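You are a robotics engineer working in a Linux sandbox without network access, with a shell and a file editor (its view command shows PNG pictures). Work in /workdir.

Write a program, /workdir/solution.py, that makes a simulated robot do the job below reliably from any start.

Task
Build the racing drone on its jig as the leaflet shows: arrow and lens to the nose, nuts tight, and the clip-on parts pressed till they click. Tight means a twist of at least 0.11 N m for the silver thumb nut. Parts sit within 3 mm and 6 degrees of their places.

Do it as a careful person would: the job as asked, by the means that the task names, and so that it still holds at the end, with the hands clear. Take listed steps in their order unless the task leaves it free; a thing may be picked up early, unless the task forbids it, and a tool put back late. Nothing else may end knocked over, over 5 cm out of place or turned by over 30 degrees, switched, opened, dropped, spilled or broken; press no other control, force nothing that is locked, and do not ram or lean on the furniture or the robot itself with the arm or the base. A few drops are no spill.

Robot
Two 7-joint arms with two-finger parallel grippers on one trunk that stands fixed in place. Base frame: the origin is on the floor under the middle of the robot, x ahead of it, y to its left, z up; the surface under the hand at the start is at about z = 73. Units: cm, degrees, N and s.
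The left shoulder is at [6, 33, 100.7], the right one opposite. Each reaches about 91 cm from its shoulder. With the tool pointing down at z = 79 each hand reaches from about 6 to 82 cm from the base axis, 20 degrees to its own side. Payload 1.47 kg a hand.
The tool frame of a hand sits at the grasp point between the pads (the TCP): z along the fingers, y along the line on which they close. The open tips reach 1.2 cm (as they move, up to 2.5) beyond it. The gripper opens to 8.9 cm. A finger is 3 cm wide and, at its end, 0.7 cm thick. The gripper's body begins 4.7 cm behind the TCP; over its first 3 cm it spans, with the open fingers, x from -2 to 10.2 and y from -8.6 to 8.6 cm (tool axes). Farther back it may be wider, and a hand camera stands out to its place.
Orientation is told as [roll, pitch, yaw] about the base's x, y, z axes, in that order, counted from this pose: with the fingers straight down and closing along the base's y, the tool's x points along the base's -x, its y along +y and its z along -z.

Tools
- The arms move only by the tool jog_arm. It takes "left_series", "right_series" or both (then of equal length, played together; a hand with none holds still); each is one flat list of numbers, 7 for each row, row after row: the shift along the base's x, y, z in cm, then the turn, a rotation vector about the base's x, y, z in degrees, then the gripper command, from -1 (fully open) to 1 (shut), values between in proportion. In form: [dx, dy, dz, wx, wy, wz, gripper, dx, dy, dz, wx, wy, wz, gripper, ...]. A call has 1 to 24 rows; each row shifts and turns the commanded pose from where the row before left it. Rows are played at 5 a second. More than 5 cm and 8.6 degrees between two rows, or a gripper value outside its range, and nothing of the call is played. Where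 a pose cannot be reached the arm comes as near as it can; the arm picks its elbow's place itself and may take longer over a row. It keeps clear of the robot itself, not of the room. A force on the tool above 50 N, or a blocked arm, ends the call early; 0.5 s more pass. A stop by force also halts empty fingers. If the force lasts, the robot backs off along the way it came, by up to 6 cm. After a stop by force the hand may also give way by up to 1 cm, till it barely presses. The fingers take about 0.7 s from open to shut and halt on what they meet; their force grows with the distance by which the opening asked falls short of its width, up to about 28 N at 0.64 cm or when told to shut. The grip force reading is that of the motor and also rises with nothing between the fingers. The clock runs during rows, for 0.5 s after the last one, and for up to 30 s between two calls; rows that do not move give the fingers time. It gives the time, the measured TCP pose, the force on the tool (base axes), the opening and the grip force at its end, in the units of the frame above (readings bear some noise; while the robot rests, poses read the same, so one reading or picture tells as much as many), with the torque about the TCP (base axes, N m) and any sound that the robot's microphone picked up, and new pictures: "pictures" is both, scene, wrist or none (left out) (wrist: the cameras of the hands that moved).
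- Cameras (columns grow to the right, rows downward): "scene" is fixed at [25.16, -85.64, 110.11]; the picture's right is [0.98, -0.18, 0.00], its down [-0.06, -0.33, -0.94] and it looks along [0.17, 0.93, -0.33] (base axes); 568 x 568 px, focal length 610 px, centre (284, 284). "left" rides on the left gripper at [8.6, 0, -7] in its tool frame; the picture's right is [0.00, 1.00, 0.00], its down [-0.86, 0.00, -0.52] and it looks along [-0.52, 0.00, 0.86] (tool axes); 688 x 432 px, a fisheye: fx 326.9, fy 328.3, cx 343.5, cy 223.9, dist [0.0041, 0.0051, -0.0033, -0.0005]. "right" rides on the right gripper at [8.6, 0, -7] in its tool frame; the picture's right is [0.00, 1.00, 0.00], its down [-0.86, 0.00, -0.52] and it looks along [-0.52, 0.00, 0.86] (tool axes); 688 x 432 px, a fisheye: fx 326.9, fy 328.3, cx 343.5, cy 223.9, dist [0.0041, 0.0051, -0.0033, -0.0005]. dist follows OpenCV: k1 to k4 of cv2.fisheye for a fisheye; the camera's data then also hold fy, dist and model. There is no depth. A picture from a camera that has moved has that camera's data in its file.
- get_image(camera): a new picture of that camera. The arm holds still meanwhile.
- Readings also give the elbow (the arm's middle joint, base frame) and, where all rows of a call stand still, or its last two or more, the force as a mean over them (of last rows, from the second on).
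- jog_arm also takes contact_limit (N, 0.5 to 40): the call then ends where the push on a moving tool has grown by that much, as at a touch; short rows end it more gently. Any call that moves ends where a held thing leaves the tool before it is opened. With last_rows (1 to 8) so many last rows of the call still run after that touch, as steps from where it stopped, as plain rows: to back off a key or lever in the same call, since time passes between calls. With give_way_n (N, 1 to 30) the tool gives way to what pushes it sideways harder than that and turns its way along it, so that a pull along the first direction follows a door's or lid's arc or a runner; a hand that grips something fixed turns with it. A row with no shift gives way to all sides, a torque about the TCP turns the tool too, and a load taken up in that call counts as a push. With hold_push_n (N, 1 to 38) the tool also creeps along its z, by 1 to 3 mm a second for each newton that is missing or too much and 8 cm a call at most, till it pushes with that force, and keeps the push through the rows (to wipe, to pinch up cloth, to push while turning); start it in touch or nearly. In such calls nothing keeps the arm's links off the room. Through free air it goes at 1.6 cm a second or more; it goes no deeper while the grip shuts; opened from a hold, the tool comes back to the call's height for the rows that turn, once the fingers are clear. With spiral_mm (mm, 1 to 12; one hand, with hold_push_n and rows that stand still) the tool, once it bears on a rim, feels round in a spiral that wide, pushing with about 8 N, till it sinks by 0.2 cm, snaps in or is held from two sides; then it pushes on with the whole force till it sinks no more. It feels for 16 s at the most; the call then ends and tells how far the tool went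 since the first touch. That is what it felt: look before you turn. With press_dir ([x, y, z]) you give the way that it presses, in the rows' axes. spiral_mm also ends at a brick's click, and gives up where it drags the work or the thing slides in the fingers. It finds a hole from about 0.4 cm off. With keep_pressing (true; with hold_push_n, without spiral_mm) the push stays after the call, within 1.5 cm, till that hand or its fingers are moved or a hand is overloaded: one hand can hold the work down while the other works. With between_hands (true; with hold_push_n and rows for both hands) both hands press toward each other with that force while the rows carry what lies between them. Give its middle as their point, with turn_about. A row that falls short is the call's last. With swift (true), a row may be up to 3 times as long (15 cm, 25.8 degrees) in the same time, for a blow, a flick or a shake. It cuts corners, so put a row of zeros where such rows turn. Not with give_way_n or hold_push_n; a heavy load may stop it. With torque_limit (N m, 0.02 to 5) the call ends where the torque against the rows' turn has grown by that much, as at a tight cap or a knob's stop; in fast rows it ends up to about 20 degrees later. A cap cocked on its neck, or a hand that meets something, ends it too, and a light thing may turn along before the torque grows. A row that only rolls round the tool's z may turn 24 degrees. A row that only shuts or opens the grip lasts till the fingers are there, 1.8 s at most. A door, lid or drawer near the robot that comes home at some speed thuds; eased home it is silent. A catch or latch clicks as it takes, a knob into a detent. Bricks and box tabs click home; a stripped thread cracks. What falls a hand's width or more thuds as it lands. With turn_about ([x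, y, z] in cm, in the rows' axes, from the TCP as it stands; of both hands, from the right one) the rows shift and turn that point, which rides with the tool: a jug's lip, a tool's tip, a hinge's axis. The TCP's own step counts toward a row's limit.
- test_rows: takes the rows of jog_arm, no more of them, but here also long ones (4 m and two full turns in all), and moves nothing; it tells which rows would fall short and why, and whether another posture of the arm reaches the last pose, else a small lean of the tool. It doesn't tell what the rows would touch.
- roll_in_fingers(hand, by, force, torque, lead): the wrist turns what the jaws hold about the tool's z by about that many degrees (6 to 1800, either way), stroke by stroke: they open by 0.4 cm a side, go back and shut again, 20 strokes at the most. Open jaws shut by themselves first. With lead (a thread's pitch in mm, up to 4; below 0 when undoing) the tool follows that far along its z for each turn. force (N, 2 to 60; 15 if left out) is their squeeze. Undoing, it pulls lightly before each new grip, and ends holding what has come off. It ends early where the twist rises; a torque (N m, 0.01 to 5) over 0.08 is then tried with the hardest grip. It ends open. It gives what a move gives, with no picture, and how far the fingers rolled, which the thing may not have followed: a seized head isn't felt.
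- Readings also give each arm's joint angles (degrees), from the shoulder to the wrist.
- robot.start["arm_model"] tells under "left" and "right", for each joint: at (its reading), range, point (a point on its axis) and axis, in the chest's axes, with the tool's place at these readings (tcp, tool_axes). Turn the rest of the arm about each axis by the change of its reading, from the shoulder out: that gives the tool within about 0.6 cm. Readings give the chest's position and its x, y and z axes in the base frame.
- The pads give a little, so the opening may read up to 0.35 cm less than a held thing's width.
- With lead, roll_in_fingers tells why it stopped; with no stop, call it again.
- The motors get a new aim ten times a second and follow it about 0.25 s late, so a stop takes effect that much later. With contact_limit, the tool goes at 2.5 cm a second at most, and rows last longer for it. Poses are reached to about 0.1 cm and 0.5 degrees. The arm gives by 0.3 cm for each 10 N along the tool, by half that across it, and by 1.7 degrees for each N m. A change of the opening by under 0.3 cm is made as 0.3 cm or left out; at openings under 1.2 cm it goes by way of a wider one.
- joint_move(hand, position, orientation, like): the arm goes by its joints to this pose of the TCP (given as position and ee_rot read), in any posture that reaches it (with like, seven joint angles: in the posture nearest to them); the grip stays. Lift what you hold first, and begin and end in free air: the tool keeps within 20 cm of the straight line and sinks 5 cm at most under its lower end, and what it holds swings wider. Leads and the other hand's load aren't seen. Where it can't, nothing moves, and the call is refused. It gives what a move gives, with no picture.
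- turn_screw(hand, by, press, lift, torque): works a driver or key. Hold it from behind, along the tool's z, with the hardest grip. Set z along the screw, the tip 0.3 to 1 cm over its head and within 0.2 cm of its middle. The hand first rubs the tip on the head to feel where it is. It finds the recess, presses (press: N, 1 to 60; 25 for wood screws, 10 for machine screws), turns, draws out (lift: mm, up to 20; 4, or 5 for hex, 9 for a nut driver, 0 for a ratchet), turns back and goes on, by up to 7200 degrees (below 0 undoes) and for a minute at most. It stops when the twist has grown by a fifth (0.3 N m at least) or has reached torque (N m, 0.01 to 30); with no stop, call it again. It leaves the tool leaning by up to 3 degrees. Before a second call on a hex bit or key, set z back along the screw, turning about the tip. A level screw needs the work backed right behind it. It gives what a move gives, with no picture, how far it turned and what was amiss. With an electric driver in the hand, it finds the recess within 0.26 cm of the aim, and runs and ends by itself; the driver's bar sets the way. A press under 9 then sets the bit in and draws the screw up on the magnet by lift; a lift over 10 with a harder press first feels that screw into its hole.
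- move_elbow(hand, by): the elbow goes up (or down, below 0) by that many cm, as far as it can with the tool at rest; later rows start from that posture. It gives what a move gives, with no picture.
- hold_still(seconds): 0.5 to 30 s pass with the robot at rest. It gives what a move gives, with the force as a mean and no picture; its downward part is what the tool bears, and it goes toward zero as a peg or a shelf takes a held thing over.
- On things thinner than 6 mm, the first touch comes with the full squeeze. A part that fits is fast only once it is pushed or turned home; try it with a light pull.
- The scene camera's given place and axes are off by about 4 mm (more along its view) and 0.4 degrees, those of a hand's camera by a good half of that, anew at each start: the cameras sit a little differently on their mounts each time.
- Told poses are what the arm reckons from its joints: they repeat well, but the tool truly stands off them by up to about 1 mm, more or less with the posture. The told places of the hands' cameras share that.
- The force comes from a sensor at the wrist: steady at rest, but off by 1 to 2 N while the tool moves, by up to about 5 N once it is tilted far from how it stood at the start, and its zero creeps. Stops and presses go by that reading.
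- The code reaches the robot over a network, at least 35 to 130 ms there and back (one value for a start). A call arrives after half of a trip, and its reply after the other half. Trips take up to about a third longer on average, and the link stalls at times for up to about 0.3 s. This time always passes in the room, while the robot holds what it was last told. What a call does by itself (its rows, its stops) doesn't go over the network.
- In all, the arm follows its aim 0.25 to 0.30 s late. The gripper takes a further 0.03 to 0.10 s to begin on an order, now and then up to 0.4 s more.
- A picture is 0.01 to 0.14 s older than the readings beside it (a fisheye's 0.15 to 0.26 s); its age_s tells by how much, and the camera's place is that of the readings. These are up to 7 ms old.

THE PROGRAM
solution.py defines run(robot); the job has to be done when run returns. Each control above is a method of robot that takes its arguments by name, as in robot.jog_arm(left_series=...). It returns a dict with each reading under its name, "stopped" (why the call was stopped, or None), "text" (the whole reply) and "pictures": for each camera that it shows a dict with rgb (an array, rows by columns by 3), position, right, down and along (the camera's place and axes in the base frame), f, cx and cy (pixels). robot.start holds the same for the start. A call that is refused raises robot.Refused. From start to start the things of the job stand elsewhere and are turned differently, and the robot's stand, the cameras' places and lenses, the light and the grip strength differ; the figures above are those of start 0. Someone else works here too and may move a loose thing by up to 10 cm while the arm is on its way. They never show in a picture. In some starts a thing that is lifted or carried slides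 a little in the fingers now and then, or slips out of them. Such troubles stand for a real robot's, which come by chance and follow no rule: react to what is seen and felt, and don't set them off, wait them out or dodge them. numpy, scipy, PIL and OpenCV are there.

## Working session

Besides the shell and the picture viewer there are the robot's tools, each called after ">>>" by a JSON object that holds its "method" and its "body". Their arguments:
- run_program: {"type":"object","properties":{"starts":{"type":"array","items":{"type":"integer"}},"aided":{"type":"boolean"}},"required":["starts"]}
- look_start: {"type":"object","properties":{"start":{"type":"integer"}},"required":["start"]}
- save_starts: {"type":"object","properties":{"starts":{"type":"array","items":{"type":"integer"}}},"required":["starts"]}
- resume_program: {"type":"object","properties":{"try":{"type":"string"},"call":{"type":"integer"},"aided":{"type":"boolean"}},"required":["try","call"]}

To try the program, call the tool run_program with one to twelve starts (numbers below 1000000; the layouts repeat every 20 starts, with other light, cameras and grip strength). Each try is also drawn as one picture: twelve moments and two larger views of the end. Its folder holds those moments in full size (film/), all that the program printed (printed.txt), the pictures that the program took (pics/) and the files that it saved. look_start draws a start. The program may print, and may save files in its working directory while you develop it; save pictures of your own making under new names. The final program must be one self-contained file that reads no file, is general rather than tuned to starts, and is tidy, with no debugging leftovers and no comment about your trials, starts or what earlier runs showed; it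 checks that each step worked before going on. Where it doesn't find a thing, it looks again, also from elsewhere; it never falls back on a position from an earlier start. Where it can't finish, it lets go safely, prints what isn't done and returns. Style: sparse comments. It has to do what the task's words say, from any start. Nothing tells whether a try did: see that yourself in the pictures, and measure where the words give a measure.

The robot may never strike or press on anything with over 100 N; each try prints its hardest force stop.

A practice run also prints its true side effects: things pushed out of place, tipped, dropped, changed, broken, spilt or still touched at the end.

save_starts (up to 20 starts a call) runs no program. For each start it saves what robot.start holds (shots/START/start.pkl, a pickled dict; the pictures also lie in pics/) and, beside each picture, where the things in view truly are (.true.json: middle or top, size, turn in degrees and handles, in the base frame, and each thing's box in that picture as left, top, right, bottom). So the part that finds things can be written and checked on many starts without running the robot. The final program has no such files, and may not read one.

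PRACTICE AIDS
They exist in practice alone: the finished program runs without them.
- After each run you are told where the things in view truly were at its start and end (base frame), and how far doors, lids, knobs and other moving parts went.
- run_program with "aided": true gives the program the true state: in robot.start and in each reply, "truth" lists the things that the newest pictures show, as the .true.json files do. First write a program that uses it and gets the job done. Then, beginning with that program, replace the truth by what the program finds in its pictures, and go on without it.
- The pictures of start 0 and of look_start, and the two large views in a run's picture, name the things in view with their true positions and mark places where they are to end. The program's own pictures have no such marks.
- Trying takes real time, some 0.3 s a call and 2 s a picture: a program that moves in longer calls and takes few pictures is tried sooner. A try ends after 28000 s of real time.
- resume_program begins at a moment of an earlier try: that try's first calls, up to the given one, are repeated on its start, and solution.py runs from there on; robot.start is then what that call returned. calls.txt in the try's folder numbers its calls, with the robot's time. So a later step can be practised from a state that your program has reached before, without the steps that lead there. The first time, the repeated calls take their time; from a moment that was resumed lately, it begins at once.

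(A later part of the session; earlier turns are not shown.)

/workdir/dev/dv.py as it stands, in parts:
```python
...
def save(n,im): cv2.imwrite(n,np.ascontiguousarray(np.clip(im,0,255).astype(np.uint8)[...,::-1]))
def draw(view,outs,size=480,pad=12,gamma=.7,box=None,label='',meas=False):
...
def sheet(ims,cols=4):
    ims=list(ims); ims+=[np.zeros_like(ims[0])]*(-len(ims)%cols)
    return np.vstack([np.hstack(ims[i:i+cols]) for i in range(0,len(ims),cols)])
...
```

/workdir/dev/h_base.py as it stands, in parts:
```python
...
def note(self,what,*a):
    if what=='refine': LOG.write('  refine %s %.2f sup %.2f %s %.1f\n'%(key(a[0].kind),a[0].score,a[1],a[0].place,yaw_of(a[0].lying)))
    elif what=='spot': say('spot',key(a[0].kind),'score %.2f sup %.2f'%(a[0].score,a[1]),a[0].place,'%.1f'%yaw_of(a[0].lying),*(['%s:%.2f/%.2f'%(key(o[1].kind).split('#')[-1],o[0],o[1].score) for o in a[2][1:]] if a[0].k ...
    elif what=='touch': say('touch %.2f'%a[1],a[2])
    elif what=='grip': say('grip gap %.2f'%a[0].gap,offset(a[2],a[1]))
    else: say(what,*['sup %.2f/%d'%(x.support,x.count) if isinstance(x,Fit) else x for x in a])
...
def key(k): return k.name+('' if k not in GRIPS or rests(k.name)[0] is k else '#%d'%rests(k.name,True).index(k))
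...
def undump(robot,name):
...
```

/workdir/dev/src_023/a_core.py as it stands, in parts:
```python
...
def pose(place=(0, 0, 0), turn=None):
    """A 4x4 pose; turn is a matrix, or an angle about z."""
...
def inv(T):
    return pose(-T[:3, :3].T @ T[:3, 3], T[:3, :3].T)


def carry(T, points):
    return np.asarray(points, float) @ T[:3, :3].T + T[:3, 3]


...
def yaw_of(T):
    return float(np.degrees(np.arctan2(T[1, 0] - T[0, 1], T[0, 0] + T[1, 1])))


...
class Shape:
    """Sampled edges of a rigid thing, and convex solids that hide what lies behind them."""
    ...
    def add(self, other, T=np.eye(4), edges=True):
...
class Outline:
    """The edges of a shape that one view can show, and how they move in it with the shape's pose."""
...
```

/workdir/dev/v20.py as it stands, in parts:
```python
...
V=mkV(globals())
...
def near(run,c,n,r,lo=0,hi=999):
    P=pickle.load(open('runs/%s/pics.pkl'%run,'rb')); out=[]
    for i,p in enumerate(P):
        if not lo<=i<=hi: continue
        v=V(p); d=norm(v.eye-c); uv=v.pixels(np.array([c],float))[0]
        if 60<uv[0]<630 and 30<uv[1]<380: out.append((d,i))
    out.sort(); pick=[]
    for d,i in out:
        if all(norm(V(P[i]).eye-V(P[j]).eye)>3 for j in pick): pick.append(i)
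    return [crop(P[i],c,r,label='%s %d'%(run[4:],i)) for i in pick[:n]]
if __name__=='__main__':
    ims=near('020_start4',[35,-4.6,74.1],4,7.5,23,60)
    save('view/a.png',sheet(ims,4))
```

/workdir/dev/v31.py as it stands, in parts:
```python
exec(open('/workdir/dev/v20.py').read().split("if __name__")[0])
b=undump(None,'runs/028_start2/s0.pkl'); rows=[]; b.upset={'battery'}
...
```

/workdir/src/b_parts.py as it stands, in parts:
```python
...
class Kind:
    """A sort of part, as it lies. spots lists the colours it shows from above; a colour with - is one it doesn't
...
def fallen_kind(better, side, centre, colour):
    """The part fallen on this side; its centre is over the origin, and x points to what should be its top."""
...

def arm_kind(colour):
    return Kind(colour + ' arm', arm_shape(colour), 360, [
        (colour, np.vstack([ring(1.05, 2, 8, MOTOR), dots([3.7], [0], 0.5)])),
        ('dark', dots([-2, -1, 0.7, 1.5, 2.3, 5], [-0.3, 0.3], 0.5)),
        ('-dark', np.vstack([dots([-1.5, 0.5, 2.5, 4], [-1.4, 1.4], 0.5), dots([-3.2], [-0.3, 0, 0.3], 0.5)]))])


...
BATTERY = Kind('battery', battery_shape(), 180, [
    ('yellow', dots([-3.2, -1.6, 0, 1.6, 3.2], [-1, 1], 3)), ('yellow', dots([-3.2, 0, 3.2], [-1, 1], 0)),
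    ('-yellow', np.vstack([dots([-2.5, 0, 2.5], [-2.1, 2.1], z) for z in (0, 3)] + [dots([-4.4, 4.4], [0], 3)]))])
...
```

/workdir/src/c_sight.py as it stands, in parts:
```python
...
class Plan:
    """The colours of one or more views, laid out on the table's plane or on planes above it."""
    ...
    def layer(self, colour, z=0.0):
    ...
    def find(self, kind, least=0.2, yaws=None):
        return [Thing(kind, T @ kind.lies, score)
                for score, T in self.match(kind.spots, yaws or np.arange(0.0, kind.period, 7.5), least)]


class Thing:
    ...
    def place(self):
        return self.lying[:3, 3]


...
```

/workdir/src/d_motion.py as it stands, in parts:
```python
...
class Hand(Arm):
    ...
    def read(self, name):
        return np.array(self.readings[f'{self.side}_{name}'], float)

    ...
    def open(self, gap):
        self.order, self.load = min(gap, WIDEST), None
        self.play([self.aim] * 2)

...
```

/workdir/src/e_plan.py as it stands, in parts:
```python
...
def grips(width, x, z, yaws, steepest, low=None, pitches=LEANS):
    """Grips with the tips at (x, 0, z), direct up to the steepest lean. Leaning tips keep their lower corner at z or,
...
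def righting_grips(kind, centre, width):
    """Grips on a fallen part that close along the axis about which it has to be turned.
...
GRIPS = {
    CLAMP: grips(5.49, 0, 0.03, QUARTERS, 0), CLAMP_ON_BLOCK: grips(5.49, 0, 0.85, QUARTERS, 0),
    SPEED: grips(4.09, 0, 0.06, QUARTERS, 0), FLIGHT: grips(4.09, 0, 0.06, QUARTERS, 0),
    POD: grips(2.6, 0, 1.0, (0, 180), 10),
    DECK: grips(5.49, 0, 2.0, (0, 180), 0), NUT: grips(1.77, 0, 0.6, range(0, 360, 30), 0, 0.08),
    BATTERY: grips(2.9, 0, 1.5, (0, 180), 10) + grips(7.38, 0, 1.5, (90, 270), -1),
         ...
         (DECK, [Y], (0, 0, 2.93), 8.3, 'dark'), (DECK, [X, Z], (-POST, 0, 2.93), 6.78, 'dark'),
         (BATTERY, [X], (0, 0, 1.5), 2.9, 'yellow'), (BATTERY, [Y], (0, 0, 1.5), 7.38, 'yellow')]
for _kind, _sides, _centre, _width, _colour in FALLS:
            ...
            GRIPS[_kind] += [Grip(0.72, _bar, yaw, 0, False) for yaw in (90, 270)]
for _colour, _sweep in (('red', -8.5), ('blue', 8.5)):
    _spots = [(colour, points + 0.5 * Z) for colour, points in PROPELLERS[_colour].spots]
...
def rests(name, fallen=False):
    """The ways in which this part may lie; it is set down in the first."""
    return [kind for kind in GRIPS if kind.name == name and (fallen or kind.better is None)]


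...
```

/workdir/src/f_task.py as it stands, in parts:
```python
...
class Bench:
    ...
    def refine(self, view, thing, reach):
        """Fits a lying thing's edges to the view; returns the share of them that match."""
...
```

```bash
cd /workdir && for s in 13 9; do awk '/UPSET battery/{on=1} /UPSET speed/{on=0} on' runs/030_start$s/log.txt | awk '/^  let/{if(!($2 in seen)){seen[$2]=1; printf "%s %s %s%s | ",$2,$3,$4,$5 $6}} /^# (spot|fetch) batt/{print substr($0,1,130)}' | head -22; echo; done; grep -A7 "UPSET speed" runs/030_start9/log.txt | cut -c1-200; grep -B2 "CRASH" runs/030_start2/log.txt | head -4| cut -c1-200;  grep "spot deck" runs/030_start*/log.txt | cut -c10-160
```

```text
33 f0.98 [0.450.45] | 41 f0.90 [0.460.47] | # spot battery#2 score 0.83 sup 0.53 [41.56 41.39 73.03] -45.1 battery:0.25/0.63 1:0.28/0.45 2:0.53/0.83
42 f0.90 [0.50.5] | # spot battery#2 score 1.00 sup 0.52 [41.6  41.44 73.03] -44.8 battery:0.24/0.63 1:0.25/0.45 2:0.52/1.00
# fetch battery left -10 [41.6  41.44 73.03] [58.8  46.4  73.03] True
43 f0.87 [0.380.39] | # spot battery#2 score 0.77 sup 0.84 [41.65 41.19 73.03] 135.1 battery:0.27/0.53 1:0.25/0.37 2:0.84/0.77
44 f0.91 [0.470.5] | # spot battery#2 score 0.84 sup 0.56 [41.46 41.41 73.03] -45.1 battery:0.25/0.63 1:0.25/0.44 2:0.56/0.84
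# fetch battery left -10 [41.46 41.41 73.03] [58.8  46.4  73.03] True
45 f0.87 [0.480.49] | # spot battery#2 score 0.75 sup 0.86 [41.62 41.2  73.03] 135.6 battery:0.29/0.50 1:0.28/0.37 2:0.86/0.75
46 f0.91 [0.410.48] | # spot battery#2 score 0.83 sup 0.53 [41.57 41.4  73.03] -45.2 battery:0.28/0.64 1:0.28/0.45 2:0.53/0.83
# fetch battery left -10 [41.57 41.4  73.03] [58.8  46.4  73.03] True
47 f0.87 [0.440.45] | # spot battery#2 score 1.00 sup 0.64 [41.65 41.18 73.03] -45.0 battery:0.29/0.53 1:0.26/0.37 2:0.64/1.00
49 f0.93 [0.550.55] | # spot battery#2 score 0.80 sup 0.69 [58.68 47.67 73.02] -90.0 battery:0.62/0.61 1:0.27/0.43 2:0.69/0.80
# fetch battery left -10 [58.68 47.67 73.02] [49.2  43.2  73.03] True
50 f0.86 [0.350.38] | # spot battery#2 score 1.00 sup 0.45 [58.84 47.9  73.03] -89.6 battery:0.40/0.56 1:0.17/0.46 2:0.45/1.00
53 f1.00 [0.420.52] | 70 f0.90 [0.50.46] | # spot battery#2 score 0.82 sup 0.54 [58.88 47.46 73.03] -90.0 battery:0.49/0.61 1:0.29/0.44 2:0.54/0.82
# fetch battery left -20 [58.88 47.46 73.03] [39.6  27.2  73.03] True
71 f0.81 [0.390.37] | # spot battery score 0.57 sup 0.54 [58.84 47.78 73.03] 0.1 battery:0.54/0.57 1:0.16/0.43 2:0.44/1.00
73 f1.00 [0.290.31] | 81 f1.00 [0.460.42] | 
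24 f0.92 [1.361.08] | 32 f0.91 [1.221.54] | # spot battery#2 score 0.82 sup 0.61 [53.19 61.81 73.03] 47.8 battery:0.27/0.56 1:0.33/0.46 2:0.61/0.82
33 f0.90 [1.621.39] | # spot battery#2 score 1.00 sup 0.59 [53.21 61.75 73.04] 47.7 battery:0.29/0.59 1:0.26/0.43 2:0.59/1.00
# fetch battery left -10 [53.21 61.75 73.04] [65.2  33.6  73.04] True
34 f0.86 [1.391.48] | # spot battery#2 score 0.61 sup 0.86 [53.2  61.74 73.04] -131.9 battery:0.32/0.52 1:0.34/0.38 2:0.86/0.61
35 f0.90 [1.461.39] | # spot battery#2 score 0.80 sup 0.60 [53.15 61.85 73.03] 47.8 battery:0.27/0.59 1:0.29/0.41 2:0.60/0.80
# fetch battery left -10 [53.15 61.85 73.03] [65.2  33.6  73.04] True
36 f0.86 [1.631.43] | # spot battery#2 score 0.59 sup 0.73 [53.37 61.66 73.04] -132.1 battery:0.25/0.52 1:0.29/0.38 2:0.73/0.59
37 f0.90 [1.451.52] | # spot battery#2 score 0.80 sup 0.61 [53.19 61.75 73.04] 47.9 battery:0.33/0.61 1:0.26/0.41 2:0.61/0.80
# fetch battery left -10 [53.19 61.75 73.04] [65.2  33.6  73.04] True
38 f0.86 [1.51.58] | # spot battery#2 score 0.61 sup 0.88 [53.23 61.65 73.04] -132.3 battery:0.37/0.49 1:0.30/0.38 2:0.88/0.61
39 f0.90 [1.231.57] | # spot battery#2 score 0.81 sup 0.60 [53.23 61.77 73.04] 47.6 battery:0.32/0.59 1:0.28/0.44 2:0.60/0.81
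# fetch battery left -10 [53.23 61.77 73.04] [65.2  33.6  73.04] True
40 f0.86 [1.761.64] | # spot battery#2 score 0.62 sup 0.78 [53.28 61.65 73.03] -131.4 battery:0.24/0.51 1:0.28/0.38 2:0.78/0.62
41 f0.90 [1.261.27] | # spot battery#2 score 1.00 sup 0.50 [53.19 61.84 73.03] -132.2 battery:0.29/0.59 1:0.28/0.44 2:0.50/1.00
# fetch battery left 44 [53.19 61.84 73.03] [58.8  33.6  73.04] True
42 f1.00 [1.831.48] | # spot battery#2 score 1.00 sup 0.61 [53.29 61.82 73.03] -132.6 battery:0.38/0.76 1:0.49/0.63 2:0.61/1.00
44 f0.90 [10.771.53] | # spot battery score 0.64 sup 1.05 [58.71 33.69 73.04] 44.9 battery:1.05/0.64 1:0.25/0.47 2:0.75/0.75

# UPSET speed board 56 -53 [66.   48.8  79.57] drop 3.3
168 left jog_arm {'left_series': 24} -> [47.43 14.89 85.28] [ -2.6  55.2 177.4] F[-0.2 -0.1 -0.2] M[ 0.   -0.02  0.02] gap 0.00 stopped in row 5 (left hand): the held thing left the tool; the commande
# CRASH Traceback (most recent call last):
  File "solution.py", line 2046, in run
    try: f(name)
         ~^^^^^^
  File "solution.py", line 2035, in board
    w=tumble(b,first(b,name),gs,-53,0.1); b.upset.add(name); b.survey(); recover(b,name,w)
62 left jog_arm {'left_series': 14, 'contact_limit': 3} -> [59.53 11.32 76.78] [ -0.2 -32.1   9.3] F[0.1 0.5 0.9] M[-0.08  0.04 -0.04] gap 8.40 stopped in row 8 (left hand): TOUCH
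# touch 1.75 [-0.98 -0.06 -1.45  0.15 -0.1  -0.08]
# CRASH Traceback (most recent call last):
start13/log.txt:# spot deck score 1.01 sup 0.77 [54.42 -3.04 73.03] 18.4
start13/log.txt:# spot deck#3 score 0.78 sup 0.58 [ 50.16 -19.69  73.03] -41.3 deck:0.17/0.66 1:0.16/0.43 2:0.11/0.60 3:0.58/0.78
start13/log.txt:# spot deck#3 score 1.00 sup 0.60 [ 50.19 -19.8   73.03] -41.5 deck:0.19/0.57 1:0.17/0.40 2:0.13/0.59 3:0.60/1.00
start13/log.txt:# spot deck#3 score 1.00 sup 0.56 [ 50.07 -19.68  73.04] -41.3 deck:0.17/0.57 1:0.15/0.40 2:0.23/0.40 3:0.56/1.00
start13/log.txt:# spot deck score 0.75 sup 0.29 [ 52.16 -30.78  73.03] 90.0 deck:0.29/0.75 1:0.15/0.49 2:0.08/1.00 3:0.11/0.25
start13/log.txt:# spot deck#2 score 0.45 sup 0.67 [ 52.25 -30.4   73.02] 89.0 deck:0.25/0.68 1:0.21/0.40 2:0.67/0.45 3:0.24/0.72
start13/log.txt:# spot deck#2 score 1.00 sup 0.81 [ 52.16 -30.57  73.  ] 89.2 deck:0.23/0.79 1:0.15/0.54 2:0.81/1.00 3:0.24/0.64
start13/log.txt:# spot deck#2 score 1.00 sup 0.71 [ 52.17 -30.6   73.  ] 89.1 deck:0.23/0.78 1:0.16/0.51 2:0.71/1.00 3:0.26/0.58
start13/log.txt:# spot deck score 1.01 sup 0.63 [ 49.13 -17.57  73.02] 90.0 deck:0.63/1.01 1:0.19/0.41 2:0.21/0.44 3:0.16/0.73
start2/log.txt:# spot deck score 1.01 sup 0.74 [ 45.84 -14.9   72.98] -1.0
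start2/log.txt:# spot deck#3 score 0.67 sup 0.55 [ 49.12 -44.06  73.  ] -89.9 deck:0.20/0.68 1:0.18/0.47 2:0.22/0.49 3:0.55/0.67
start2/log.txt:# spot deck#3 score 1.00 sup 0.54 [ 49.16 -44.13  73.01] -89.8 deck:0.18/0.66 1:0.17/0.39 2:0.15/0.48 3:0.54/1.00
start2/log.txt:# spot deck#3 score 1.00 sup 0.65 [ 49.23 -44.    73.01] -89.8 deck:0.21/0.58 1:0.19/0.31 2:0.15/0.50 3:0.65/1.00
start2/log.txt:# spot deck#1 score 0.25 sup 0.29 [ 31.97 -39.43  72.99] 147.6 1:0.29/0.25 2:0.10/1.00 3:0.11/0.17
start2/log.txt:# spot deck#1 score 0.17 sup 0.31 [ 31.88 -37.94  72.99] 104.7 1:0.31/0.17 2:0.11/0.24
start2/log.txt:# spot deck#1 score 0.29 sup 0.33 [19.5  -8.87 72.99] 180.0 1:0.33/0.29 2:0.12/1.00 3:0.12/0.34
start2/log.txt:# spot deck#2 score 1.00 sup 0.06 [ 23.72 -43.13  72.99] 97.5 2:0.06/1.00
start2/log.txt:# spot deck#2 score 1.00 sup 0.09 [ 25.12 -28.33  72.99] 0.0 2:0.09/1.00
start2/log.txt:# spot deck#1 score 0.14 sup 0.18 [62.14 70.36 72.99] 97.5 1:0.18/0.14 2:0.05/1.00 3:0.08/0.12
start2/log.txt:# spot deck#3 score 0.27 sup 0.29 [ 32.56 -38.66  72.99] 82.5 1:0.26/0.29 2:0.20/0.34 3:0.29/0.27
start2/log.txt:# spot deck#1 score 0.16 sup 0.31 [ 31.88 -37.95  72.99] 104.6 1:0.31/0.16 2:0.12/0.23
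start2/log.txt:# spot deck#1 score 0.30 sup 0.36 [19.91 -8.06 72.99] 179.4 1:0.36/0.30 2:0.12/1.00 3:0.12/0.35
start2/log.txt:# spot deck#2 score 1.00 sup 0.13 [ 23.64 -43.42  72.99] 97.5 2:0.13/1.00
start2/log.txt:# spot deck#1 score 0.42 sup 0.26 [ 44.32 -61.94  72.99] 90.0 1:0.26/0.42 2:0.12/1.00 3:0.10/0.25
start2/log.txt:# spot deck#2 score 0.41 sup 0.22 [64.66  6.28 72.99] 105.0 1:0.09/1.00 2:0.22/0.41 3:0.11/0.23
start2/log.txt:# spot deck#3 score 0.27 sup 0.33 [ 32.25 -44.35  72.99] -96.8 1:0.22/0.40 2:0.14/0.45 3:0.33/0.27
start2/log.txt:# spot deck#1 score 0.16 sup 0.28 [ 33.69 -37.49  72.99] 60.0 1:0.28/0.16 2:0.06/0.26
start2/log.txt:# spot deck#1 score 0.32 sup 0.30 [19.56 -5.58 72.99] 180.0 1:0.30/0.32 2:0.14/1.00 3:0.12/0.35
start2/log.txt:# spot deck#2 score 1.00 sup 0.07 [ 23.69 -43.39  72.99] 97.5 2:0.07/1.00
start2/log.txt:# spot deck#1 score 0.41 sup 0.18 [64.39  5.64 72.99] 97.5 1:0.18/0.41 2:0.08/1.00 3:0.09/0.22
start2/log.txt:# spot deck#1 score 0.16 sup 0.19 [31.88 70.27 72.99] 90.0 1:0.19/0.16 2:0.07/1.00 3:0.13/0.10
start2/log.txt:# spot deck score 0.26 sup 0.29 [ 32.71 -40.07  72.99] 78.5 deck:0.29/0.26 1:0.19/0.41 2:0.16/0.46 3:0.24/0.33
start2/log.txt:# spot deck#1 score 0.18 sup 0.31 [ 31.87 -37.91  72.99] 104.1 1:0.31/0.18 2:0.07/0.25
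start2/log.txt:# spot deck#1 score 0.30 sup 0.32 [19.56 -8.99 72.99] 180.0 1:0.32/0.30 2:0.13/1.00 3:0.12/0.35
start2/log.txt:# spot deck#1 score 0.41 sup 0.30 [ 29.25 -62.3   72.99] 96.5 1:0.30/0.41 2:0.16/1.00 3:0.13/0.19
start2/log.txt:# spot deck#2 score 1.00 sup 0.08 [ 23.68 -43.32  72.99] 97.5 2:0.08/1.00
start2/log.txt:# spot deck#1 score 0.16 sup 0.17 [59.16 70.32 72.99] 90.0 1:0.17/0.16 2:0.05/1.00 3:0.07/0.15
start2/log.txt:# spot deck#1 score 0.18 sup 0.30 [ 34.43 -37.7   72.99] 81.4 1:0.30/0.18 2:0.13/0.23
start2/log.txt:# spot deck#1 score 0.16 sup 0.30 [ 33.71 -37.64  72.99] 75.0 1:0.30/0.16 2:0.13/0.26
start2/log.txt:# spot deck#1 score 0.30 sup 0.32 [19.04 -7.93 72.99] -172.5 1:0.32/0.30 2:0.11/1.00 3:0.12/0.34
start2/log.txt:# spot deck#2 score 1.00 sup 0.08 [ 25.14 -28.39  72.99] 0.0 2:0.08/1.00 3:0.12/0.09
start2/log.txt:# spot deck#2 score 1.00 sup 0.13 [ 23.54 -43.19  72.99] 97.5 2:0.13/1.00
start2/log.txt:# spot deck#1 score 0.43 sup 0.31 [ 30.93 -61.98  72.99] 89.8 1:0.31/0.43 2:0.19/1.00 3:0.14/0.23
start2/log.txt:# spot deck#1 score 0.20 sup 0.30 [ 31.87 -37.89  72.99] 104.5 1:0.30/0.20 2:0.13/0.24
start2/log.txt:# spot deck#1 score 0.17 sup 0.31 [ 31.89 -37.96  72.99] 105.6 1:0.31/0.17 2:0.11/0.23
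start2/log.txt:# spot deck#1 score 0.30 sup 0.28 [19.09 -8.   72.99] -172.5 1:0.28/0.30 2:0.11/1.00 3:0.12/0.36
start2/log.txt:# spot deck#2 score 1.00 sup 0.08 [ 23.69 -43.26  72.99] 97.5 2:0.08/1.00
start2/log.txt:# spot deck#1 score 0.43 sup 0.26 [ 33.62 -61.68  72.99] 90.0 1:0.26/0.43 2:0.14/1.00 3:0.14/0.18
start2/log.txt:# spot deck#1 score 0.14 sup 0.22 [26.94 70.26 72.99] 90.0 1:0.22/0.14 2:0.06/1.00 3:0.11/0.12
start9/log.txt:# spot deck score 1.01 sup 0.75 [ 71.46 -10.41  73.04] 1.9
start9/log.txt:# spot deck#3 score 0.76 sup 0.55 [ 49.29 -44.5   73.04] -89.4 deck:0.15/0.66 1:0.15/0.45 2:0.15/0.49 3:0.55/0.76
start9/log.txt:# spot deck#3 score 1.00 sup 0.61 [ 49.32 -44.42  73.04] -89.2 deck:0.19/0.53 1:0.16/0.39 2:0.15/0.48 3:0.61/1.00
start9/log.txt:# spot deck#3 score 0.76 sup 0.60 [ 50.86 -44.71  73.04] -75.8 deck:0.15/0.67 1:0.14/0.42 2:0.14/0.47 3:0.60/0.76
start9/log.txt:# spot deck#3 score 1.00 sup 0.57 [ 50.93 -44.64  73.04] -75.7 deck:0.20/0.52 1:0.17/0.40 2:0.16/0.46 3:0.57/1.00
start9/log.txt:# spot deck#2 score 0.53 sup 0.81 [ 72.6  -10.    73.04] 45.0 deck:0.25/0.33 1:0.23/0.51 2:0.81/0.53 3:0.15/0.32
start9/log.txt:# spot deck#2 score 1.00 sup 0.72 [ 72.63 -10.14  73.04] 45.0 deck:0.23/0.53 1:0.23/0.43 2:0.72/1.00 3:0.24/0.58
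start9/log.txt:# spot deck score 1.01 sup 0.60 [ 52.28 -39.97  73.03] 90.5 deck:0.60/1.01 1:0.15/0.38 2:0.20/0.44 3:0.15/0.71
```

```bash
cd /workdir && python - <<'EOF'
def sub(f,a,b,n=1):
    s=open(f).read(); assert s.count(a)>=1,(f,a); open(f,'w').write(s.replace(a,b) if n==0 else s.replace(a,b,n))
sub('src/b_parts.py','''def arm_kind(colour):''','''def rolled_kind(better, centre):
    """A part with a square section that has rolled on its side, where it has the same outline as upright."""
    lies, turn = fallen_kind(better, Y, centre, 'odd').lies, pose(turn=90.0)
    spots = [(colour, carry(turn, points)) for colour, points in better.spots]
    return Kind(better.name, Shape().add(better.shape, inv(lies) @ turn), 360, spots, lies, better)


def arm_kind(colour):''')
sub('src/e_plan.py',", (BATTERY, [Y], (0, 0, 1.5), 7.38, 'yellow')]","]")
sub('src/e_plan.py','''for _colour, _sweep''','''_kind = rolled_kind(BATTERY, (0, 0, 1.5))
GRIPS[_kind] = righting_grips(_kind, (0, 0, 1.5), 7.38) + grips(3.0, 0, 1.5, (90, 270), -1)
for _grip in GRIPS[_kind]:
    # Only then does the camera see a flank, which tells the way to roll it.
    _grip.direct &= _grip.pitch < 0
for _colour, _sweep''')
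sub('src/c_sight.py','< 0.42:','< 0.35:')
EOF
cat > dev/v32.py <<'EOF'
exec(open('/workdir/dev/v20.py').read().split("if __name__")[0])
Bench.note=lambda s,w,*a: print('  ',w,key(a[0].kind),a[0].place,'%.1f'%yaw_of(a[0].lying),['%s:%.2f/%.2f'%(key(o[1].kind)[-2:],o[0],o[1].score) for o in a[2][1:]]) if w=='spot' else None
K=rests('deck',True)[2]; ims=[]; print(K.lies,[(c,len(p)) for c,p in K.spots])
for run,idx,pl in (('030_start2',(79,),[33.1,-40.3]),('030_start13',(133,),[52.2,-30.9])):
    P=pickle.load(open('runs/%s/pics.pkl'%run,'rb')); b=undump(None,'runs/%s/s0.pkl'%run); b.upset={'deck'}
    for i in idx:
        v=V(P[i]); c=[]
        for dx,dy,y in product((-1,0,1),(-1,0,1),(90.,-90.)):
            t=Thing(K,pose([pl[0]+dx,pl[1]+dy,b.level],y)@K.lies); c.append((b.refine(v,t,.8),t))
        s,t=max(c,key=lambda x:x[0]); print(run,i,s,t.place,yaw_of(t.lying),v.eye)
        plan=Plan([v],b.level,t.place,14,.12)
        for col,pts in K.spots:
            q=carry(t.lying,pts); cells=np.rint((q[:,:2]-plan.xy[0,0])/.12).astype(int); print(col,np.mean([plan.layer(col,z)[a,c_] for (a,c_),z in zip(cells,pts[:,2])]))
        print([(round(x.score,2),x.place[:2],round(yaw_of(x.lying))) for x in plan.find(K)][:3])
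        ims.append(draw(v,[Outline(v,K.shape,t.T,[],400)],size=450,pad=40,label=str(i)))
save('view/a.png',sheet(ims,2))
EOF
grep -B1 -m3 "spot deck.* sup 0.29" runs/030_start2/log.txt runs/030_start13/log.txt | grep pic | head -4; grep "fetch deck" runs/030_start2/log.txt runs/030_start13/log.txt
```

```text
runs/030_start2/log.txt:# fetch deck right 0 [ 49.16 -44.13  73.01] [ 33.2  -37.02  72.99] True
runs/030_start13/log.txt:# fetch deck right 0 [ 50.19 -19.8   73.03] [ 52.4  -27.42  73.03] True
runs/030_start13/log.txt:# fetch deck right -10 [ 52.16 -30.57  73.  ] [ 49.2  -17.6   73.03] True
```

```bash
cd /workdir; ls; ls src dev; wc -l src/*.py; cat dev/build.py
```

```text
__pycache__
dev
pics
runs
shots
solution.py
src
start0
view
dev:
an.py
ba0.py
build.py
c0.npy
c1.py
c2.py
c3.py
c4.py
c5.py
cm.py
d_ant.pkl
d_arm.pkl
d_batt.pkl
d_deck.pkl
d_flight.pkl
d_gold.pkl
d_nut.pkl
d_pod.pkl
d_prop.pkl
dimfit.py
drops.py
dv.py
feas.py
fit1.pkl
fit1.py
fit2.py
geo.py
h_base.py
h_cal.py
h_e1.py
h_e2.py
h_e3.py
h_t.py
h_t0.py
h_t1.py
h_t3.py
ld.py
lib0.py
m1.py
m2.py
o1.py
o1.txt
o2.txt
parts.py
r1.py
r2.py
s1.py
s2.py
s3.py
s4.py
s5.py
s6.py
sheet.py
sol_023.py
src_017
src_018
src_020
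src_023
st.py
sum.py
t1.py
u.py
v1.py
v20.py
v21.py
v22.py
v23.py
v24.py
v25.py
v26.py
v27.py
v28.py
v29.py
v30.py
v31.py
v32.py

src:
a_core.py
b_parts.py
c_sight.py
d_motion.py
e_plan.py
f_task.py
  416 src/a_core.py
  262 src/b_parts.py
  238 src/c_sight.py
  212 src/d_motion.py
  160 src/e_plan.py
  624 src/f_task.py
 1912 total
import glob,sys
s=''.join(open(f).read() for f in sorted(glob.glob('/workdir/src/*.py')))
for h in sys.argv[1:]: s+='\n\n'+open('/workdir/dev/'+h).read()
compile(s,'solution.py','exec'); open('/workdir/solution.py','w').write(s); print(len(s.split('\n')),'lines')
```

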